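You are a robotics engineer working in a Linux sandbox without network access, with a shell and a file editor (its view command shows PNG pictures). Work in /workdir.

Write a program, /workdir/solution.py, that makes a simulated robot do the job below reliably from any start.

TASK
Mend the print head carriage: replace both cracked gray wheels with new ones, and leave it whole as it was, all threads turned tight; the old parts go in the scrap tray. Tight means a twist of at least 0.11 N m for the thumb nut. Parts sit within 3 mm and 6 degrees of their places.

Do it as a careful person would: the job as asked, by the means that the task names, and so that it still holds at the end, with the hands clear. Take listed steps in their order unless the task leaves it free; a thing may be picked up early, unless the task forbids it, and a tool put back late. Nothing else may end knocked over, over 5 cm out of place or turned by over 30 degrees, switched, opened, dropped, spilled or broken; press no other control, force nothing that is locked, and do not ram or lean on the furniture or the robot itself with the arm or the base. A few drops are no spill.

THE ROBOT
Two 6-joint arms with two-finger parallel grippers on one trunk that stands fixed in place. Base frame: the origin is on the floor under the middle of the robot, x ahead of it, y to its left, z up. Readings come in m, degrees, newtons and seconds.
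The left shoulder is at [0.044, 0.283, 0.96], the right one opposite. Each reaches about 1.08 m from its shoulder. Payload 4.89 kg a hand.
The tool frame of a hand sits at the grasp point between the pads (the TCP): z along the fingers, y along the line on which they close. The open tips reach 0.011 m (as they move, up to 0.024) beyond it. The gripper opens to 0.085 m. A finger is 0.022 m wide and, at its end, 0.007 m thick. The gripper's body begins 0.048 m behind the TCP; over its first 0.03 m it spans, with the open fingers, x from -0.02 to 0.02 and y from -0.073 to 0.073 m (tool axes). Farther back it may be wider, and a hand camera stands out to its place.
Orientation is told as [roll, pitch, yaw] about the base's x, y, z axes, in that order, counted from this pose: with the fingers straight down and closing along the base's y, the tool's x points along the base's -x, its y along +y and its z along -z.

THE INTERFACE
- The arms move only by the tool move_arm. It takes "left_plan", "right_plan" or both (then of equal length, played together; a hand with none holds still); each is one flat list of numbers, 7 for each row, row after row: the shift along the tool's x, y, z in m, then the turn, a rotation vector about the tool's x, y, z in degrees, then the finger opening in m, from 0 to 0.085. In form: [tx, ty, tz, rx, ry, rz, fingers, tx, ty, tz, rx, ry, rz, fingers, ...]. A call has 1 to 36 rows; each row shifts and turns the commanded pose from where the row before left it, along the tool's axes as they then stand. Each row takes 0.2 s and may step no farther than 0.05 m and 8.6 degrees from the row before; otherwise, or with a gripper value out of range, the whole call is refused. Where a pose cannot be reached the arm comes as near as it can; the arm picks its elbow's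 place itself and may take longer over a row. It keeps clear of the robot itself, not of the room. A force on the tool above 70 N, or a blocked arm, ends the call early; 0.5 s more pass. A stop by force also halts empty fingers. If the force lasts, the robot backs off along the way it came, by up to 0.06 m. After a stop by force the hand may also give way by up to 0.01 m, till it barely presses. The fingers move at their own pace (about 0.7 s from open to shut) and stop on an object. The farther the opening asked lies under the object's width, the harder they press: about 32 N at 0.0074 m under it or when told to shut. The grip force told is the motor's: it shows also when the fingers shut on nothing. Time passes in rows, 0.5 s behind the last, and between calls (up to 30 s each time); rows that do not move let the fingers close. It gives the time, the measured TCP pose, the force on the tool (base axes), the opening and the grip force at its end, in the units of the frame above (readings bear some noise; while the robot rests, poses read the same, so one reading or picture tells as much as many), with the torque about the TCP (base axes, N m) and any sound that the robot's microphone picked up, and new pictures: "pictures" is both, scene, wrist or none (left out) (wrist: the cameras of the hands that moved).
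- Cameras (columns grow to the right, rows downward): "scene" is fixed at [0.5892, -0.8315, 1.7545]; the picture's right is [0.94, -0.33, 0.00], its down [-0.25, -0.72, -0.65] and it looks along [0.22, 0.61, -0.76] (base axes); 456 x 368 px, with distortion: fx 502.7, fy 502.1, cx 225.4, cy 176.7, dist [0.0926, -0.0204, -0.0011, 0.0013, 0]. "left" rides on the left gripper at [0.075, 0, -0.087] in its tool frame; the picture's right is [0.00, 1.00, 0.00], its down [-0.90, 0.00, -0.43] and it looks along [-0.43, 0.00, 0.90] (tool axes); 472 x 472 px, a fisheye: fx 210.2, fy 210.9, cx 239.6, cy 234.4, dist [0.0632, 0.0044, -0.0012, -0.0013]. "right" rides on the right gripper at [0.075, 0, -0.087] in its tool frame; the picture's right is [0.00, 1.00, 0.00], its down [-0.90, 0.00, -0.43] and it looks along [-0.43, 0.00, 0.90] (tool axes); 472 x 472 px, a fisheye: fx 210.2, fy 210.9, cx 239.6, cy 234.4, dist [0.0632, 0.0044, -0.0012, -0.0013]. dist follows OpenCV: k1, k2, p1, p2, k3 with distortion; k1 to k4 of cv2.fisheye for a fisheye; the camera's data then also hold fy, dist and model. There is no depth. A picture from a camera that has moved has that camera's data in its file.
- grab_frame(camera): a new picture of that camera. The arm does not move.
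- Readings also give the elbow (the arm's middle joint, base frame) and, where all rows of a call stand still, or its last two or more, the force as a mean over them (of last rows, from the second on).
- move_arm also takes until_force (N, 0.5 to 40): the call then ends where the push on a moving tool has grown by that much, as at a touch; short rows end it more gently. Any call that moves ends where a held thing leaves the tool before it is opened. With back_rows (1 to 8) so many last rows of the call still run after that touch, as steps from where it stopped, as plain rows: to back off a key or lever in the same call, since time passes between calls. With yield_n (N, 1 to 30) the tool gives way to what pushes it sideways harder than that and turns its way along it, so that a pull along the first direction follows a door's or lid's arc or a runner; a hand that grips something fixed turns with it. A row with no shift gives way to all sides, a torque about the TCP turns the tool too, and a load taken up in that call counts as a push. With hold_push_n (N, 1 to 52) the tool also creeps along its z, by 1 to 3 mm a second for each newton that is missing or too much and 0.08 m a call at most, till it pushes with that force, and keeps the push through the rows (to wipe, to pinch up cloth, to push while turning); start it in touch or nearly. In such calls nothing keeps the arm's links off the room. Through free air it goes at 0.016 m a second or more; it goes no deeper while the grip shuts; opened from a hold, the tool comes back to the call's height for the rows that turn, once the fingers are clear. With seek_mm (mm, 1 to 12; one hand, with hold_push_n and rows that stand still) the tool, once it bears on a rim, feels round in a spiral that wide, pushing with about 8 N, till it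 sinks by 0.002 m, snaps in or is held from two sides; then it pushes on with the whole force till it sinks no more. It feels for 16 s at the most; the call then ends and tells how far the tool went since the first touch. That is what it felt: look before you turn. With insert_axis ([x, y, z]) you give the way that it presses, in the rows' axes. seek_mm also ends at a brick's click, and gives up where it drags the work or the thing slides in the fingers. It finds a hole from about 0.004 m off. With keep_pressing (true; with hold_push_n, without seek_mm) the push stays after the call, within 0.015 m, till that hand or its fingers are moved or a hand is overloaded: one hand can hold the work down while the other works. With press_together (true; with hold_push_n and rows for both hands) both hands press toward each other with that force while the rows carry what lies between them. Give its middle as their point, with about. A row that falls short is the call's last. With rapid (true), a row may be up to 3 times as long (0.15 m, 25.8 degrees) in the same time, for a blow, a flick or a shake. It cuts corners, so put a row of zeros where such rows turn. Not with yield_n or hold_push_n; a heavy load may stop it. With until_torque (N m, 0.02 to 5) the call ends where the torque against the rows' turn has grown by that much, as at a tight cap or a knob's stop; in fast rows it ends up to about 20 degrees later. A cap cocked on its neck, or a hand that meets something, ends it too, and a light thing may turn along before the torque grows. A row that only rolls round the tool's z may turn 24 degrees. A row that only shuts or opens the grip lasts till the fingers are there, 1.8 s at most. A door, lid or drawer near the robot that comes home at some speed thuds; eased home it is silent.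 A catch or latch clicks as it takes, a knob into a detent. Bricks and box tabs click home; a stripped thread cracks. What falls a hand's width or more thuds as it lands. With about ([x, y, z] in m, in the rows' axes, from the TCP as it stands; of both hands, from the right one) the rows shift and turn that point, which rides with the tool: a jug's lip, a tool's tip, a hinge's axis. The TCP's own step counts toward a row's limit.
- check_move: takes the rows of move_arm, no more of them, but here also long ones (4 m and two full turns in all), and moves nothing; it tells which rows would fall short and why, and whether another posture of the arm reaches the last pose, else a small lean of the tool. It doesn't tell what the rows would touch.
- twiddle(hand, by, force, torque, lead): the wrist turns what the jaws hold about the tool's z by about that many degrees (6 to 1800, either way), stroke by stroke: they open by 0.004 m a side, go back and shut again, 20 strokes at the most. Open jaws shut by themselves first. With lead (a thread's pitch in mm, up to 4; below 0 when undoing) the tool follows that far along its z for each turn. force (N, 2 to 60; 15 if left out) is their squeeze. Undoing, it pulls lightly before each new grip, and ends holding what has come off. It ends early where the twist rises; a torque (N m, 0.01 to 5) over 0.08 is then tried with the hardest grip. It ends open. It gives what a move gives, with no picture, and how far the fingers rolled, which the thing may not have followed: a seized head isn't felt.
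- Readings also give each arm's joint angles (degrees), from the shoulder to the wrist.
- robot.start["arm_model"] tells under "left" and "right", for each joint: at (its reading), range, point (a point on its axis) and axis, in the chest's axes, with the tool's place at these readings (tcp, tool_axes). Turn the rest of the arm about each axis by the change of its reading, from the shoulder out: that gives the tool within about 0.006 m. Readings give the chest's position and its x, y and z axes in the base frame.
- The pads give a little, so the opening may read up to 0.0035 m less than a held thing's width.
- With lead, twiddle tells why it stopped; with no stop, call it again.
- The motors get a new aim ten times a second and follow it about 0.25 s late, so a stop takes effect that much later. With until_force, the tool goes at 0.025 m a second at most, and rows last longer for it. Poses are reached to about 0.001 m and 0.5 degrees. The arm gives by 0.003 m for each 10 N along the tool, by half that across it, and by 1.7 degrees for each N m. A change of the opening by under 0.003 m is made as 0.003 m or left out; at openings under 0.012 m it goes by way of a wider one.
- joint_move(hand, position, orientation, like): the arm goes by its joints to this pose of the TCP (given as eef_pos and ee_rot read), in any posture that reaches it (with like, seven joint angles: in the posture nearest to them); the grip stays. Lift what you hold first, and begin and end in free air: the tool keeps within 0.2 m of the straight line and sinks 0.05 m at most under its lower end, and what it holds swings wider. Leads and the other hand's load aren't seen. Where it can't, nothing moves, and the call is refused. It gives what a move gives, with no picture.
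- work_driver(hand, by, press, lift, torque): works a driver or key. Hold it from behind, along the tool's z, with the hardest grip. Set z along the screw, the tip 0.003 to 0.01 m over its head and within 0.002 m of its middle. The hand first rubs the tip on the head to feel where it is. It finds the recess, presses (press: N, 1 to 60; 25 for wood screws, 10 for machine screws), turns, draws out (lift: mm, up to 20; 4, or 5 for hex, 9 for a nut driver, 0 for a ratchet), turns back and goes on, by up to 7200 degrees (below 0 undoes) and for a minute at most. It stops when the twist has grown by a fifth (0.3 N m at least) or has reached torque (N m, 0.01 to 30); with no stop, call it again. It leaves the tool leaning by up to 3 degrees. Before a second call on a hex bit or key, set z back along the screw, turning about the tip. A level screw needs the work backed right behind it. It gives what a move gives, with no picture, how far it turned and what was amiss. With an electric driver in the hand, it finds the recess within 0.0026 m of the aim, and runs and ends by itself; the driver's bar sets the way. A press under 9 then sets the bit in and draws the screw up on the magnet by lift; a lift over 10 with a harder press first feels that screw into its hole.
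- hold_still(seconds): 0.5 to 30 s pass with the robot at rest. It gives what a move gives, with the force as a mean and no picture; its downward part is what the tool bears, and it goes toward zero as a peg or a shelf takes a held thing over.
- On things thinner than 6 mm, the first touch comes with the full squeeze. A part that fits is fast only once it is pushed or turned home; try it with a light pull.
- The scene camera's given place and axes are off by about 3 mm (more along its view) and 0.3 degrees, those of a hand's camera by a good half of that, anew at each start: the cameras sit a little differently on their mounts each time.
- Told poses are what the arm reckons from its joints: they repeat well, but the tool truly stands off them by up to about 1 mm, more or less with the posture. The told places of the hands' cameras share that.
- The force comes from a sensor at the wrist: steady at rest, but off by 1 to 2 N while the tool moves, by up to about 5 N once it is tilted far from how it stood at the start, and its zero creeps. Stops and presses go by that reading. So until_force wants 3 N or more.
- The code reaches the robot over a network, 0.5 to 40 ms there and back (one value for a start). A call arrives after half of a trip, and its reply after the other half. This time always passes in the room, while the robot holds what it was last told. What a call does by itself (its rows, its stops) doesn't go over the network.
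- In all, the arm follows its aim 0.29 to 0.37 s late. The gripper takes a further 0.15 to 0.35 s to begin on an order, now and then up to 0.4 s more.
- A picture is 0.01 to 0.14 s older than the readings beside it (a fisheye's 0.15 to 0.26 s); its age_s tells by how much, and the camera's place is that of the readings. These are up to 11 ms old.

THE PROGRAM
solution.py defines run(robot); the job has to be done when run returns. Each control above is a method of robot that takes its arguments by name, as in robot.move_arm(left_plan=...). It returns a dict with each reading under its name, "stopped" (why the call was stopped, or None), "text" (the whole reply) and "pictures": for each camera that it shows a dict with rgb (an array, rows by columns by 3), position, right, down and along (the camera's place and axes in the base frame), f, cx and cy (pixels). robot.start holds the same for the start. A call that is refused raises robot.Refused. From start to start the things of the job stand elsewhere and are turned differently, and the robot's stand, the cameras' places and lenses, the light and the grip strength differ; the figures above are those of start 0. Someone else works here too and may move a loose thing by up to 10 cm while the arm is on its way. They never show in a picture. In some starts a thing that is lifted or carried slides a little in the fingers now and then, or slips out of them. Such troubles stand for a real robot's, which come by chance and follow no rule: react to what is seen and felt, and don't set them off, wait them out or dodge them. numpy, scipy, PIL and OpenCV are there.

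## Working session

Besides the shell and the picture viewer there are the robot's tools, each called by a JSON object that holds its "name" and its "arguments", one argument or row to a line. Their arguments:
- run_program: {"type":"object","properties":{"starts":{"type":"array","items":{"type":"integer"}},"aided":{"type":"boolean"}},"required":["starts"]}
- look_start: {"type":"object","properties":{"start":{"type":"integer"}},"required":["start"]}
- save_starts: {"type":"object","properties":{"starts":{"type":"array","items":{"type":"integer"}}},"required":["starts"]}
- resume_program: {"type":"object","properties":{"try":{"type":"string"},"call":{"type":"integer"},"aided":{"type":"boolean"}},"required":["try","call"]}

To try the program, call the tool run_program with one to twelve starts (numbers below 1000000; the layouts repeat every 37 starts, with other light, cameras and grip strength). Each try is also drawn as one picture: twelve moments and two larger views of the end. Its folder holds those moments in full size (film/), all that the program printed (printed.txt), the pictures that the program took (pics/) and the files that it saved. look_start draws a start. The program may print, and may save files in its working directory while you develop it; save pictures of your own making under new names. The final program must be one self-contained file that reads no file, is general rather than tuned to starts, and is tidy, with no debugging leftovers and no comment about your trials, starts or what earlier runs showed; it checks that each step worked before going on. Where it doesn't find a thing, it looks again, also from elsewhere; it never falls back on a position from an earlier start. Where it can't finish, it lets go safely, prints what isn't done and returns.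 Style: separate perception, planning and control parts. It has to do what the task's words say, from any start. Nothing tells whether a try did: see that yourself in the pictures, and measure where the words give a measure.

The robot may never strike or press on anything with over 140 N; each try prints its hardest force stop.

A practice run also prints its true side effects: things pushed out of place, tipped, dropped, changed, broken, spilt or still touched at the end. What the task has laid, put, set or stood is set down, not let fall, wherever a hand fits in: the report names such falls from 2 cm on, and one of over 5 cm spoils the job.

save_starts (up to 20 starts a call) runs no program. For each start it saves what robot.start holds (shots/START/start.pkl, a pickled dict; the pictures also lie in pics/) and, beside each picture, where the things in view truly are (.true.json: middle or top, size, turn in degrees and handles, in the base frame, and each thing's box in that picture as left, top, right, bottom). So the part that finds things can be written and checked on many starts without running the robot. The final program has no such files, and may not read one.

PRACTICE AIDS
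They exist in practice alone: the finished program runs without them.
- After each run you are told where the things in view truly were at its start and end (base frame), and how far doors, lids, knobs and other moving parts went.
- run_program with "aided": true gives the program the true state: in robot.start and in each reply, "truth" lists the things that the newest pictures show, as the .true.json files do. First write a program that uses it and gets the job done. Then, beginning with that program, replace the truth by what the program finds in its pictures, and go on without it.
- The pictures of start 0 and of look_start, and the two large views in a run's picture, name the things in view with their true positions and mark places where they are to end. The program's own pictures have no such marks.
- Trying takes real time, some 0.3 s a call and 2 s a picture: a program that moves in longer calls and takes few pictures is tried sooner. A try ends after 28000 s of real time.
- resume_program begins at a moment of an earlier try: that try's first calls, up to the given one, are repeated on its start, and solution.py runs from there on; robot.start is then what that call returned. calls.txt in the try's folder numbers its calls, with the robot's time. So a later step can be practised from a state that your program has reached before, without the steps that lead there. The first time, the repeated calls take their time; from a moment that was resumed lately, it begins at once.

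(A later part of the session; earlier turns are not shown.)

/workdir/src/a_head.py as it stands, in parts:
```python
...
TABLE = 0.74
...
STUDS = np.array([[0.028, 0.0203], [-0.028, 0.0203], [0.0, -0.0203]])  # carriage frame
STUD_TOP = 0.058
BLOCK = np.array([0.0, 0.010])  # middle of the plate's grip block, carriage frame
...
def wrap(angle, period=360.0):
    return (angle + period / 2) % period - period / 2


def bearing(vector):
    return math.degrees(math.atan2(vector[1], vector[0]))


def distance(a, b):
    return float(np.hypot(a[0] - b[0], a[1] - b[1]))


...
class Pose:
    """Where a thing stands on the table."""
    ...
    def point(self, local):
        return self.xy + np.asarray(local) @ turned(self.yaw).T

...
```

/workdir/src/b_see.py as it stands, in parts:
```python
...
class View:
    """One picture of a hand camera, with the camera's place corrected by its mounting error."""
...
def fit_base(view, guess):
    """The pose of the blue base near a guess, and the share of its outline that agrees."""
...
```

```bash
cd /workdir; cat > dev/ctl1.py <<'E'

@dataclass(frozen=True)
class Kind:
    name: str
    width: float
    hold: float
    seat: float

NUT = Kind("nut", 0.025, 0.0025, 0.049)
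PLATE = Kind("plate", 0.014, 0.007, 0.041)
SPACER = Kind("spacer", 0.012, 0.002, 0.030)
WHEEL = Kind("wheel", 0.024, 0.002, 0.019)
TIP = 0.0245
FREE = [(106, 40), (74, 40), (0, 31)]
CAMERA_SIDE = [196, -16, 90]

def orientation(yaw, pitch=0.0, roll=0.0):
    return Rotation.from_euler("xyz", [roll, pitch, yaw], degrees=True).as_matrix() @ np.diag([-1.0, 1.0, -1.0])

class Arm:
    def __init__(self, robot, side):
        self.robot, self.side = robot, side
        self.sign = 1 if side == "left" else -1
        self.foot = np.array([0.06, 0.42 * self.sign])
        self.reading = robot.start
        self.opening = min(0.085, self.width)
        self.mount = np.zeros(6)
    def read(self, name): return np.array(self.reading[f"{self.side}_{name}"], float)
    @property
    def position(self): return self.read("eef_pos")
    @property
    def width(self): return float(self.read("grip_width"))
    @property
    def wrist(self): return self.read("joint angles")[6]
    @property
    def yaw(self):
        joints = self.read("joint angles")
        rough = joints[6] - joints[0]
        return rough + wrap(self.read("ee_rot")[2] - rough)
    def heading(self, xy):
        v = np.asarray(xy[:2]) - self.foot
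        return bearing(v) + self.sign * math.degrees(math.asin(0.134 / np.linalg.norm(v)))
    def pick_yaw(self, xy, yaw, period=180.0, slack=0.0, near=None):
        middle = self.heading(xy)
        options = [middle + wrap(yaw - middle, period) + k * period for k in range(-4, 5)]
        options = [y for y in options if abs(y - middle) <= 170 - slack] or [middle + np.clip(wrap(yaw - middle),-170+slack,170-slack)]
        near = self.yaw if near is None else near
        return min(options, key=lambda y: abs(y - near))
    def row(self, down=0.0, roll=0.0): return [0.0, 0.0, down, 0.0, 0.0, roll, self.opening]
    def rolls(self, angle, pace=24.0):
        n = max(1, math.ceil(abs(angle) / pace))
        return [self.row(roll=angle / n)] * n
    def play(self, rows, **options):
        for k in range(0, len(rows), 36):
            plan = {f"{self.side}_plan": [float(v) for row in rows[k:k + 36] for v in row]}
            self.reading = self.robot.move_arm(**plan, pictures="none", **options)
            if self.reading["stopped"]: break
        return self.reading["stopped"]
    def move(self, target, yaw=None, pitch=0.0, pace=0.04, still=1, **options):
        start, yaw0 = self.position, self.yaw
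        roll0, pitch0, _ = self.read("ee_rot")
        yaw = yaw0 if yaw is None else yaw
        n = max(1, math.ceil(max(np.linalg.norm(target - start) / pace, abs(pitch - pitch0) / 5)))
        if abs(pitch)>1: n=max(n,math.ceil(abs(yaw-yaw0)/6))
        blended = float(np.clip(yaw - yaw0, -6 * n, 6 * n))
        axes, rows = orientation(yaw0, pitch0, roll0), []
        for k in range(1, n + 1):
            following = orientation(yaw0 + blended * k / n, pitch0 + (pitch - pitch0) * k / n, roll0 * (1 - k / n))
            turn = Rotation.from_matrix(axes.T @ following).as_rotvec(degrees=True)
            rows.append([*(axes.T @ (target - start) / n), *turn, self.opening])
            axes = following
        if abs(yaw - yaw0 - blended)>1e-6: rows += self.rolls(-(yaw - yaw0 - blended))
        return self.play(rows + [self.row()] * still, **options)
    def settle(self, target, yaw=None, pace=0.04):
        yaw = self.yaw if yaw is None else yaw
        for i in range(4):
            self.move(target, yaw, pace=pace)
            err=self.position - target
            if np.abs(err).max() < 0.00016 and np.abs(self.read('ee_rot')[:2]).max()<0.15 and abs(self.yaw-yaw)<0.15: break
        LOG.append(('settle',i+1,np.round(err*1e3,2).tolist()))
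    def jaws(self, opening):
        self.opening = max(0.0, opening)
        self.play([self.row()])
    def look(self):
        return View(self.robot.grab_frame(camera=self.side)["pictures"][self.side], self.mount)
LOG=[]
E
cat > dev/e7.py <<'E'
import pickle,time
np.set_printoptions(precision=2,suppress=True,linewidth=200)
class Rec:
    def __init__(s,robot): s.r=robot; s.start=robot.start; s.pics=[]; s.tag=''; s.last=robot.start; s.truth=robot.start.get('truth',[]); s.n=0
    def move_arm(s,**k):
        s.n+=1; s.last=s.r.move_arm(**k); return s.last
    def grab_frame(s,camera):
        s.n+=1; r=s.r.grab_frame(camera=camera); s.truth=r.get('truth',[]); h=camera if camera!='scene' else 'left'
        with open('pics.pks','ab') as f: pickle.dump(dict(tag=s.tag,side=camera,call=s.n,pos=s.last[h+'_eef_pos'],rot=s.last[h+'_ee_rot'],w=s.last[h+'_grip_width'],pic=r['pictures'][camera],truth=s.truth),f)
        return r
class Exp:
    def __init__(s,robot):
        s.robot=Rec(robot); s.L=Arm(s.robot,'left'); s.R=Arm(s.robot,'right'); s.table=TABLE; s.T0=time.time()
    def say(s,tag,*more):
        A=s.arm;r=A.reading
        print(f'[{s.robot.n} t{r["t"]:.0f} r{time.time()-s.T0:.0f}]',tag,'z%.1f'%((A.position[2]-TABLE-TIP)*1e3),'F',A.read('force'),'T%.2f'%A.read('wrist_torque')[2],'w%.1f'%(A.width*1e3),'gf%.0f'%A.read('grasp_force'),r['stopped'] or '',*more,flush=True)
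    def look(s,tag,names=()):
        s.robot.tag=tag; v=s.arm.look()
        if names: print('    truth',[(t['name'][:5],*t['centre'],t['tilt']) for t in s.robot.truth if any(n in t['name'] for n in names)])
        return v
    def tcp(s,xy,h): return np.array([xy[0],xy[1],s.table+h+TIP])
    def up(s,h=0.075):
        A=s.arm
        if A.position[2]<s.table+h+TIP-0.002: A.move(s.tcp(A.position,h),pace=0.02,still=0)
    def go(s,xy,yaw=None,h=0.075,still=1):
        s.up(h); s.arm.move(s.tcp(xy,h),yaw,still=still)
    def frame(s,k,tag='frame'):
        A=s.arm; xy=s.car.point(STUDS[k] if k is not None else BLOCK)
        yaw=A.pick_yaw(xy,s.car.yaw+(CAMERA_SIDE[k] if k is not None else 270)+180,360)
        s.go(xy,yaw,still=2)
        p,sh=fit_base(s.look(tag),Pose(s.car.xy+s.bias,s.car.yaw)); p.xy=p.xy-s.bias
        print('    frame moved',(p.xy-s.car.xy)*1e3,'%.2f'%(p.yaw-s.car.yaw),'share %.2f'%sh)
        if sh>0.25: s.car=p
        else: raise RuntimeError('lost carriage')
        return s.car.point(STUDS[k] if k is not None else BLOCK)
    def calibrate(s,g):
        A=s.arm; V=[]; m=A.heading(g.xy)
        for y,h in ((0,0.13),(-135,0.075),(-45,0.075),(45,0.075),(135,0.075)):
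            s.go(g.xy,m+y,h,still=2); V.append(s.look('cal'))
        s.car,A.mount,s.bias,sh=calibrate(V,g); print('cal',s.car,A.mount*1e3,s.bias*1e3,sh)
    def touch(s,to,force=3,pace=0.002):
        A=s.arm; st=A.move(s.tcp(A.position,to),pace=pace,still=0,until_force=force)
        return A.position[2]-s.table-TIP if st else None
    def around_nut(s,k,sense,top=0.056):
        A=s.arm; A.opening=0.032; xy=s.frame(k); mid,half=FREE[k]
        yaw=A.pick_yaw(xy,s.car.yaw+mid-90,180,half)
        A.settle(s.tcp(xy,top+0.006),yaw+sense*min(half,30)); A.settle(s.tcp(xy,top-0.0085),pace=0.01)
        return min(half,30)*2
    def break_loose(s,k):
        A=s.arm; arc=s.around_nut(k,-1); s.say('at nut')
        A.jaws(0.0); A.play([A.row(down=0.005)]*2+[A.row()]); s.say('pushed')
        A.play(A.rolls(-arc,10)+[A.row()]*2); s.say('turned')
        A.play([A.row(down=-0.010)]); A.jaws(0.032); s.say('opened')
    def spin(s,k,sense,top,n,push=0.002):
        A=s.arm; s.up(); A.opening=0.010; xy=s.frame(k)
        A.settle(s.tcp(xy,top+0.005),A.heading(xy)+sense*168)
        h=s.touch(top-0.003); s.say('touch',h)
        A.play([A.row(down=-0.003)]); A.settle(s.tcp(xy,h+0.003)); h0=h; tops=[h]; flat=0
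        for i in range(n):
            f0=A.read('force')[2]; gap=A.position[2]-s.table-TIP-h
            A.play([A.row(down=gap+push+(0.0004 if sense>0 else -0.0002))]+A.rolls(sense*336)+[A.row()]*2)
            h=A.position[2]-s.table-TIP; tops.append(h)
            s.say('  stroke','dF %.1f'%(A.read('force')[2]-f0),'off',(A.position[:2]-xy)*1e3)
            flat=flat+1 if abs(tops[-1]-tops[-2])<0.00025 else 0
            if i>=5 and flat>=1 or i==n-1: A.play([A.row(down=-0.006)]); break
            A.play([A.row(down=-push-0.003),A.row()]+A.rolls(-sense*336)+[A.row()]*2)
        print('    tops',np.array(tops)*1e3); return h,h0
    def take_off(s,kind,k,seat=None):
        A=s.arm; A.opening=kind.width+0.008; xy=s.frame(k); seat=kind.seat if seat is None else seat
        yaw=A.pick_yaw(xy,s.car.yaw+(FREE[k][0] if k is not None else 0)-90,180)
        A.settle(s.tcp(xy,0.066),yaw); A.settle(s.tcp(xy,seat+kind.hold),pace=0.01); s.say('around '+kind.name); f0=A.read('force')
        s.look('around '+kind.name)
        A.jaws(kind.width-0.010); s.say('gripped'); s.look('gripped '+kind.name)
        A.move(s.tcp(xy,seat+kind.hold+0.006),pace=0.002,still=3); d=A.read('force')-f0; s.say('lift6','dF',d)
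        if d[2]<-1.5:
            A.move(s.tcp(xy,seat+kind.hold),pace=0.002); A.jaws(kind.width+0.008); s.up(); return False
        A.move(s.tcp(xy,0.073+kind.hold),pace=0.005,still=2); s.say('lifted','dF',A.read('force')-f0); s.look('lifted '+kind.name)
        return True
    def set_down(s,kind,xy):
        A=s.arm; s.go(xy,h=0.073+kind.hold); s.say('carried'); s.look('carried '+kind.name)
        A.move(s.tcp(xy,kind.hold+0.008),pace=0.02); h=s.touch(kind.hold-0.003); s.say('set',h)
        spot=Pose(A.position[:2],A.yaw); A.jaws(kind.width+0.012); s.look('released '+kind.name)
        A.move(s.tcp(xy,0.035),pace=0.02,still=2); s.look('parked '+kind.name); s.up(); return spot
    def pick(s,kind,spot):
        A=s.arm; A.opening=kind.width+0.022; yaw=A.pick_yaw(spot.xy,spot.yaw,360); other=A.pick_yaw(spot.xy,yaw+90,180,near=A.heading(spot.xy))
        s.go(spot.xy,other,still=2); s.look('hover '+kind.name,(kind.name,))
        A.settle(s.tcp(spot.xy,kind.hold),pace=0.02); s.look('around1 '+kind.name)
        A.jaws(kind.width-0.010); s.say('grip1'); p1=A.position
        A.jaws(kind.width+0.022); A.move(s.tcp(spot.xy,0.024),pace=0.02,still=0); A.move(s.tcp(spot.xy,0.024),yaw); A.settle(s.tcp(p1,kind.hold),pace=0.02)
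        A.jaws(kind.width-0.010); s.say('grip2',(A.position-p1)*1e3); s.look('picked '+kind.name); s.up(0.073+kind.hold)
    def put_on(s,kind,k,offs=(0,),seek=False):
        A=s.arm
        for off in offs:
            xy=s.frame(k,'insert '+kind.name); a=np.random.rand()*6.28; d=off*1e-3*np.array([math.cos(a),math.sin(a)])
            yaw=A.pick_yaw(xy,s.car.yaw+(FREE[k][0] if k is not None else 0)-90,180) if k is not None else A.pick_yaw(xy,s.car.yaw+s.plate_yaw,360)
            A.settle(s.tcp(xy+d,STUD_TOP+0.004+kind.hold),yaw); s.look('above '+kind.name)
            h=s.touch(kind.seat+kind.hold-0.003,4,0.003); s.say('INSERT '+kind.name,'off',off,d*1e3,'under %.1f'%((h-kind.hold)*1e3 if h else -1),'seat %.1f'%(kind.seat*1e3))
            ok=h is None or h-kind.hold<kind.seat+0.002
            if not ok and (seek or off==0):
                A.play([A.row()]*2,hold_push_n=8,seek_mm=4); s.say('SEEK',(A.position[:2]-xy)*1e3); print(A.reading['text'][:400])
                A.move(A.position); h=s.touch(kind.seat+kind.hold-0.003,4,0.003); s.say('after seek','under %.1f'%((h-kind.hold)*1e3 if h else -1)); ok=h is None or h-kind.hold<kind.seat+0.002
            if ok:
                s.look('seated '+kind.name); A.jaws(kind.width+0.008); s.up(); s.look('put '+kind.name,(kind.name,)); return
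            s.up(0.073+kind.hold)
        raise RuntimeError('not on')
    def tighten(s,k,top):
        A=s.arm; arc=s.around_nut(k,1,top)
        for i in range(12):
            y0=A.yaw; A.jaws(0.0); A.play([A.row(down=0.005)]*2+[A.row()]); s.say('pushed')
            st=A.play(A.rolls(arc,3),until_torque=0.12); s.say('turned','%.1f'%(y0-A.yaw))
            if st:
                A.play([A.row()]*3); s.say('rest')
                for j in range(3):
                    if abs(A.read('wrist_torque')[2])>0.17: break
                    A.play([A.row(roll=1.5)]+[A.row()]*2); s.say('more','%.1f'%(y0-A.yaw))
            A.play([A.row(down=-max(0,A.read('force')[2])*0.0005)]); s.say('unpushed'); A.jaws(0.032)
            if st: return
            A.move(s.tcp(A.position,top-0.0085),y0)
def run(robot):
    e=Exp(robot); T=robot.start['truth']; car=[t for t in T if t['name']=='print head carriage'][0]; c=np.array(car['centre'][:2])
    A,B=(e.L,e.R) if distance(c,e.L.foot)<distance(c,e.R.foot) else (e.R,e.L); e.arm=A
    B.move(np.array([0.5,0.55*B.sign,1.0]))
    try: job(e,A,c,car)
    except Exception as x:
        import traceback; traceback.print_exc(); print('FAILED',x)
    print(LOG[::6])
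def job(e,A,c,car):
    mode=int(round(c[0]*1000))%3
    e.calibrate(Pose(c,car['yaw']))
    T=[]
    e.go(c,A.heading(c),0.19,still=2); e.look('high'); T=e.robot.truth+e.robot.start['truth']
    wheels=[]
    for t in T:
        if t['name']=='roller wheel' and t['centre'][2]<0.75 and all(distance(t['centre'],w)>0.02 for w in wheels): wheels.append(np.array(t['centre'][:2]))
    obs=[(c,0.125)]+[(w,0.06) for w in wheels]+[(np.array((t.get('centre') or t['top'])[:2]),0.125) for t in T if 'tray' in t['name']]
    def spot(r):
        G=[c+[dx,dy] for dx in np.arange(-0.06 if c[0]>0.76 else -0.02 if c[0]>0.72 else 0.0,0.03,0.01) for dy in np.arange(-0.45,0.45,0.01)]
        G=[g for g in G if distance(g,A.foot)<0.885 and -0.3<g[1]<0.56 and all(distance(g,o)>q+r for o,q in obs)]
        g=min(G,key=lambda g:distance(g,c)); obs.append((g,0.055+r)); return g
    ps=spot(0.025); nuts=[]
    for k in range(3):
        e.break_loose(k); top=0.056
        for a in range(3):
            h,h0=e.spin(k,-1,top,9 if a==0 else 3,0.002 if a==0 else 0.003)
            if k==0 and a==0: print('table felt',h0-0.0562)
            top=h
            if e.take_off(NUT,k,h-0.012): break
        else: raise RuntimeError('nut stays')
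        nuts.append(e.set_down(NUT,spot(0)))
    assert e.take_off(PLATE,None); e.plate_yaw=A.yaw-e.car.yaw; plate=e.set_down(PLATE,ps); sp=[];old=[]
    for k in range(2): assert e.take_off(SPACER,k); sp.append(e.set_down(SPACER,spot(0)))
    for k in range(2): assert e.take_off(WHEEL,k); old.append(e.set_down(WHEEL,spot(0)))
    for p in (ps,sp[0].xy,old[0].xy):
        A.opening=0.085; e.go(p,A.heading(p),0.14,still=2); e.look('all parked')
    offs=[(1.5,1.0,0.6,0),(0.8,0.4,0),(2.0,0)][mode]; seek=mode==2; print('MODE',mode)
    for k in range(2):
        w=old[k]
        if k<len(wheels) and distance(wheels[k],A.foot)<0.895:
            e.go(wheels[k],A.heading(wheels[k]),0.14,still=2); e.look('find wheel')
            ts=[np.array(t['centre'][:2]) for t in e.robot.truth if t['name']=='roller wheel' and t['centre'][2]<0.75 and distance(t['centre'],A.foot)<0.895]
            if ts: w=Pose(min(ts,key=lambda p:distance(p,wheels[k])),A.heading(wheels[k]))
        e.pick(WHEEL,w); e.put_on(WHEEL,k,offs if k else (0,0),seek)
    for k in range(2): e.pick(SPACER,sp[k]); e.put_on(SPACER,k,offs if k else (0,0),seek)
    e.pick(PLATE,plate); e.put_on(PLATE,None,offs if mode==1 else (0,0),seek)
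    for k in range(3):
        e.pick(NUT,nuts[k]); e.put_on(NUT,k,offs if k==1 else (0,0),seek)
        h,h0=e.spin(k,1,0.061,9); e.tighten(k,h); e.frame(k)
    e.break_loose(2); e.tighten(2,0.056); e.frame(2); e.look('end',('nut','plate','spacer','wheel'))
    e.go(c,A.heading(c),0.19)
E
cat src/a_head.py src/b_see.py dev/ctl1.py dev/e7.py > solution.py; python -c "import solution"; python - <<'E'
import json,glob,numpy as np
for st in range(37):
    T=[t for f in glob.glob(f'/workdir/shots/{st}/pics/*.true.json') for t in json.load(open(f))['things']]
    c=[t for t in T if t['name']=='print head carriage'][0]; r=lambda t,s:round(float(np.hypot(t[0]-.06,t[1]-.42*s)),2)
    wh={tuple(t['centre'][:2]) for t in T if t['name']=='roller wheel' and t['centre'][2]<0.75}
    tr={tuple(t['top'][:2]) for t in T if t['name']=='scrap tray inside'}
    print(st,c['centre'][:2],int(c['yaw']),'m',int(round(c['centre'][0]*1000))%3,r(c['centre'],1),r(c['centre'],-1),'| wh',[(w,r(w,1),r(w,-1)) for w in wh],'| tr',[(w,r(w,1),r(w,-1)) for w in tr])
E
```

```text
0 [0.835, -0.085] -93 m 1 0.93 0.84 | wh [((0.754, 0.113), 0.76, 0.88), ((0.866, 0.218), 0.83, 1.03)] | tr [((0.84, -0.24), 1.02, 0.8)]
1 [0.775, 0.24] -67 m 1 0.74 0.97 | wh [((0.64, 0.278), 0.6, 0.91), ((0.824, 0.379), 0.77, 1.11)] | tr [((0.79, -0.04), 0.86, 0.82)]
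2 [0.745, 0.284] -96 m 1 0.7 0.98 | wh [((0.882, 0.077), 0.89, 0.96), ((0.904, 0.236), 0.86, 1.07)] | tr [((0.769, 0.095), 0.78, 0.88)]
3 [0.66, 0.13] -61 m 0 0.67 0.81 | wh [((0.81, 0.269), 0.77, 1.02), ((0.633, 0.395), 0.57, 1.0)] | tr [((0.79, -0.14), 0.92, 0.78)]
4 [0.899, 0.201] -97 m 2 0.87 1.04 | wh [((0.762, 0.275), 0.72, 0.99), ((0.82, 0.294), 0.77, 1.04)] | tr [((0.755, 0.168), 0.74, 0.91)]
5 [0.787, 0.125] -155 m 1 0.78 0.91 | wh [((0.885, 0.511), 0.83, 1.24), ((0.753, 0.412), 0.69, 1.08)] | tr [((0.84, -0.04), 0.91, 0.87)]
6 [0.825, 0.055] -112 m 0 0.85 0.9 | wh [((0.89, 0.214), 0.86, 1.04), ((0.918, 0.336), 0.86, 1.14)] | tr [((0.94, -0.14), 1.04, 0.92)]
7 [0.684, 0.253] -87 m 0 0.65 0.92 | wh [((0.8, 0.451), 0.74, 1.14), ((0.77, 0.351), 0.71, 1.05)] | tr [((0.79, -0.04), 0.86, 0.82)]
8 [0.763, 0.114] -86 m 1 0.77 0.88 | wh [((0.785, 0.284), 0.74, 1.01), ((0.832, 0.321), 0.78, 1.07)] | tr [((0.922, 0.063), 0.93, 0.99)]
9 [0.786, 0.245] -44 m 0 0.75 0.98 | wh [((0.695, 0.081), 0.72, 0.81), ((0.773, 0.378), 0.71, 1.07)] | tr [((0.79, -0.09), 0.89, 0.8)]
10 [0.823, 0.07] -69 m 1 0.84 0.91 | wh [((0.872, 0.211), 0.84, 1.03), ((0.976, 0.252), 0.93, 1.14)] | tr [((0.89, -0.19), 1.03, 0.86)]
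11 [0.711, -0.089] -162 m 0 0.83 0.73 | wh [((0.869, 0.051), 0.89, 0.94), ((0.766, 0.161), 0.75, 0.91)] | tr [((0.79, -0.24), 0.98, 0.75)]
12 [0.78, 0.466] -75 m 0 0.72 1.14 | wh [((0.643, -0.007), 0.72, 0.71), ((0.664, 0.189), 0.65, 0.86)] | tr [((0.833, 0.106), 0.83, 0.93)]
13 [0.676, 0.203] -25 m 1 0.65 0.88 | wh [((0.748, 0.052), 0.78, 0.83), ((0.783, 0.459), 0.72, 1.14)] | tr [((0.79, -0.09), 0.89, 0.8)]
14 [0.727, 0.005] -23 m 1 0.79 0.79 | wh [((0.768, 0.32), 0.72, 1.02), ((0.883, 0.253), 0.84, 1.06)] | tr [((0.867, 0.054), 0.89, 0.94)]
15 [0.762, -0.041] -43 m 0 0.84 0.8 | wh [((0.861, 0.184), 0.84, 1.0), ((0.94, 0.163), 0.92, 1.06)] | tr [((0.84, -0.19), 0.99, 0.81)]
16 [0.773, 0.07] -98 m 2 0.79 0.87 | wh [((0.729, 0.276), 0.68, 0.97), ((0.924, 0.175), 0.9, 1.05)] | tr [((0.89, -0.09), 0.97, 0.89)]
17 [0.902, 0.357] -128 m 2 0.84 1.15 | wh [((0.835, 0.478), 0.78, 1.19), ((0.803, 0.364), 0.75, 1.08)] | tr [((0.783, 0.177), 0.76, 0.94)]
18 [0.861, 0.169] -93 m 0 0.84 0.99 | wh [((0.968, 0.211), 0.93, 1.11), ((0.761, 0.346), 0.7, 1.04)] | tr [((0.89, -0.09), 0.97, 0.89)]
19 [0.887, 0.465] -113 m 2 0.83 1.21 | wh [((0.805, 0.122), 0.8, 0.92), ((0.965, 0.328), 0.91, 1.17)] | tr []
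20 [0.832, 0.183] -117 m 1 0.81 0.98 | wh [((1.005, -0.041), 1.05, 1.02), ((0.912, 0.344), 0.86, 1.14)] | tr [((0.841, 0.008), 0.88, 0.89)]
21 [0.791, 0.255] -110 m 2 0.75 0.99 | wh [((0.824, 0.032), 0.86, 0.89), ((0.661, 0.169), 0.65, 0.84)] | tr [((0.708, 0.048), 0.75, 0.8)]
22 [0.857, 0.223] -52 m 2 0.82 1.02 | wh [((0.911, 0.451), 0.85, 1.22), ((0.967, 0.416), 0.91, 1.23)] | tr [((0.89, -0.04), 0.95, 0.91)]
23 [0.855, 0.17] -72 m 0 0.83 0.99 | wh [((0.977, 0.162), 0.95, 1.09), ((0.964, 0.39), 0.9, 1.21)] | tr [((0.94, -0.14), 1.04, 0.92)]
24 [0.843, 0.082] -133 m 0 0.85 0.93 | wh [((0.807, 0.326), 0.75, 1.06), ((0.835, 0.46), 0.78, 1.17)] | tr [((0.84, -0.09), 0.93, 0.85)]
25 [0.726, 0.059] -101 m 0 0.76 0.82 | wh [((0.938, 0.175), 0.91, 1.06), ((0.907, 0.099), 0.91, 0.99)] | tr [((0.903, -0.044), 0.96, 0.92)]
26 [0.79, 0.371] -109 m 1 0.73 1.08 | wh [((0.78, 0.217), 0.75, 0.96), ((0.912, 0.105), 0.91, 1.0)] | tr []
27 [0.847, 0.032] -7 m 1 0.88 0.91 | wh [((0.905, 0.257), 0.86, 1.08), ((0.808, 0.305), 0.76, 1.04)] | tr [((0.94, -0.09), 1.02, 0.94)]
28 [0.808, 0.002] -53 m 1 0.86 0.86 | wh [((0.779, 0.269), 0.73, 1.0), ((0.902, 0.382), 0.84, 1.16)] | tr []
29 [0.827, 0.142] -6 m 2 0.82 0.95 | wh [((0.92, 0.244), 0.88, 1.09), ((0.796, 0.236), 0.76, 0.99)] | tr [((0.84, -0.04), 0.91, 0.87)]
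30 [0.682, 0.226] -115 m 1 0.65 0.9 | wh [((0.683, 0.475), 0.63, 1.09), ((0.796, 0.307), 0.74, 1.03)] | tr [((0.835, 0.088), 0.84, 0.93)]
31 [0.676, 0.077] -114 m 1 0.71 0.79 | wh [((0.653, 0.259), 0.61, 0.9), ((0.796, 0.207), 0.77, 0.97)] | tr [((0.79, -0.14), 0.92, 0.78)]
32 [0.744, 0.314] -133 m 0 0.69 1.0 | wh [((0.78, 0.21), 0.75, 0.96), ((0.644, 0.047), 0.69, 0.75)] | tr [((0.783, 0.04), 0.82, 0.86)]
33 [0.761, 0.071] -84 m 2 0.78 0.86 | wh [((0.876, 0.422), 0.82, 1.17), ((0.904, 0.304), 0.85, 1.11)] | tr [((0.84, -0.09), 0.93, 0.85)]
34 [0.769, 0.232] -57 m 1 0.73 0.96 | wh [((0.915, 0.189), 0.89, 1.05), ((0.859, 0.042), 0.88, 0.92)] | tr [((0.89, -0.14), 1.0, 0.88)]
35 [0.908, 0.129] -123 m 2 0.9 1.01 | wh [((0.942, 0.372), 0.88, 1.19), ((0.895, 0.288), 0.85, 1.09)] | tr [((0.813, -0.006), 0.87, 0.86)]
36 [0.728, -0.013] -45 m 2 0.8 0.78 | wh [((0.79, 0.106), 0.79, 0.9), ((0.921, 0.314), 0.87, 1.13)] | tr [((0.84, -0.24), 1.02, 0.8)]
```

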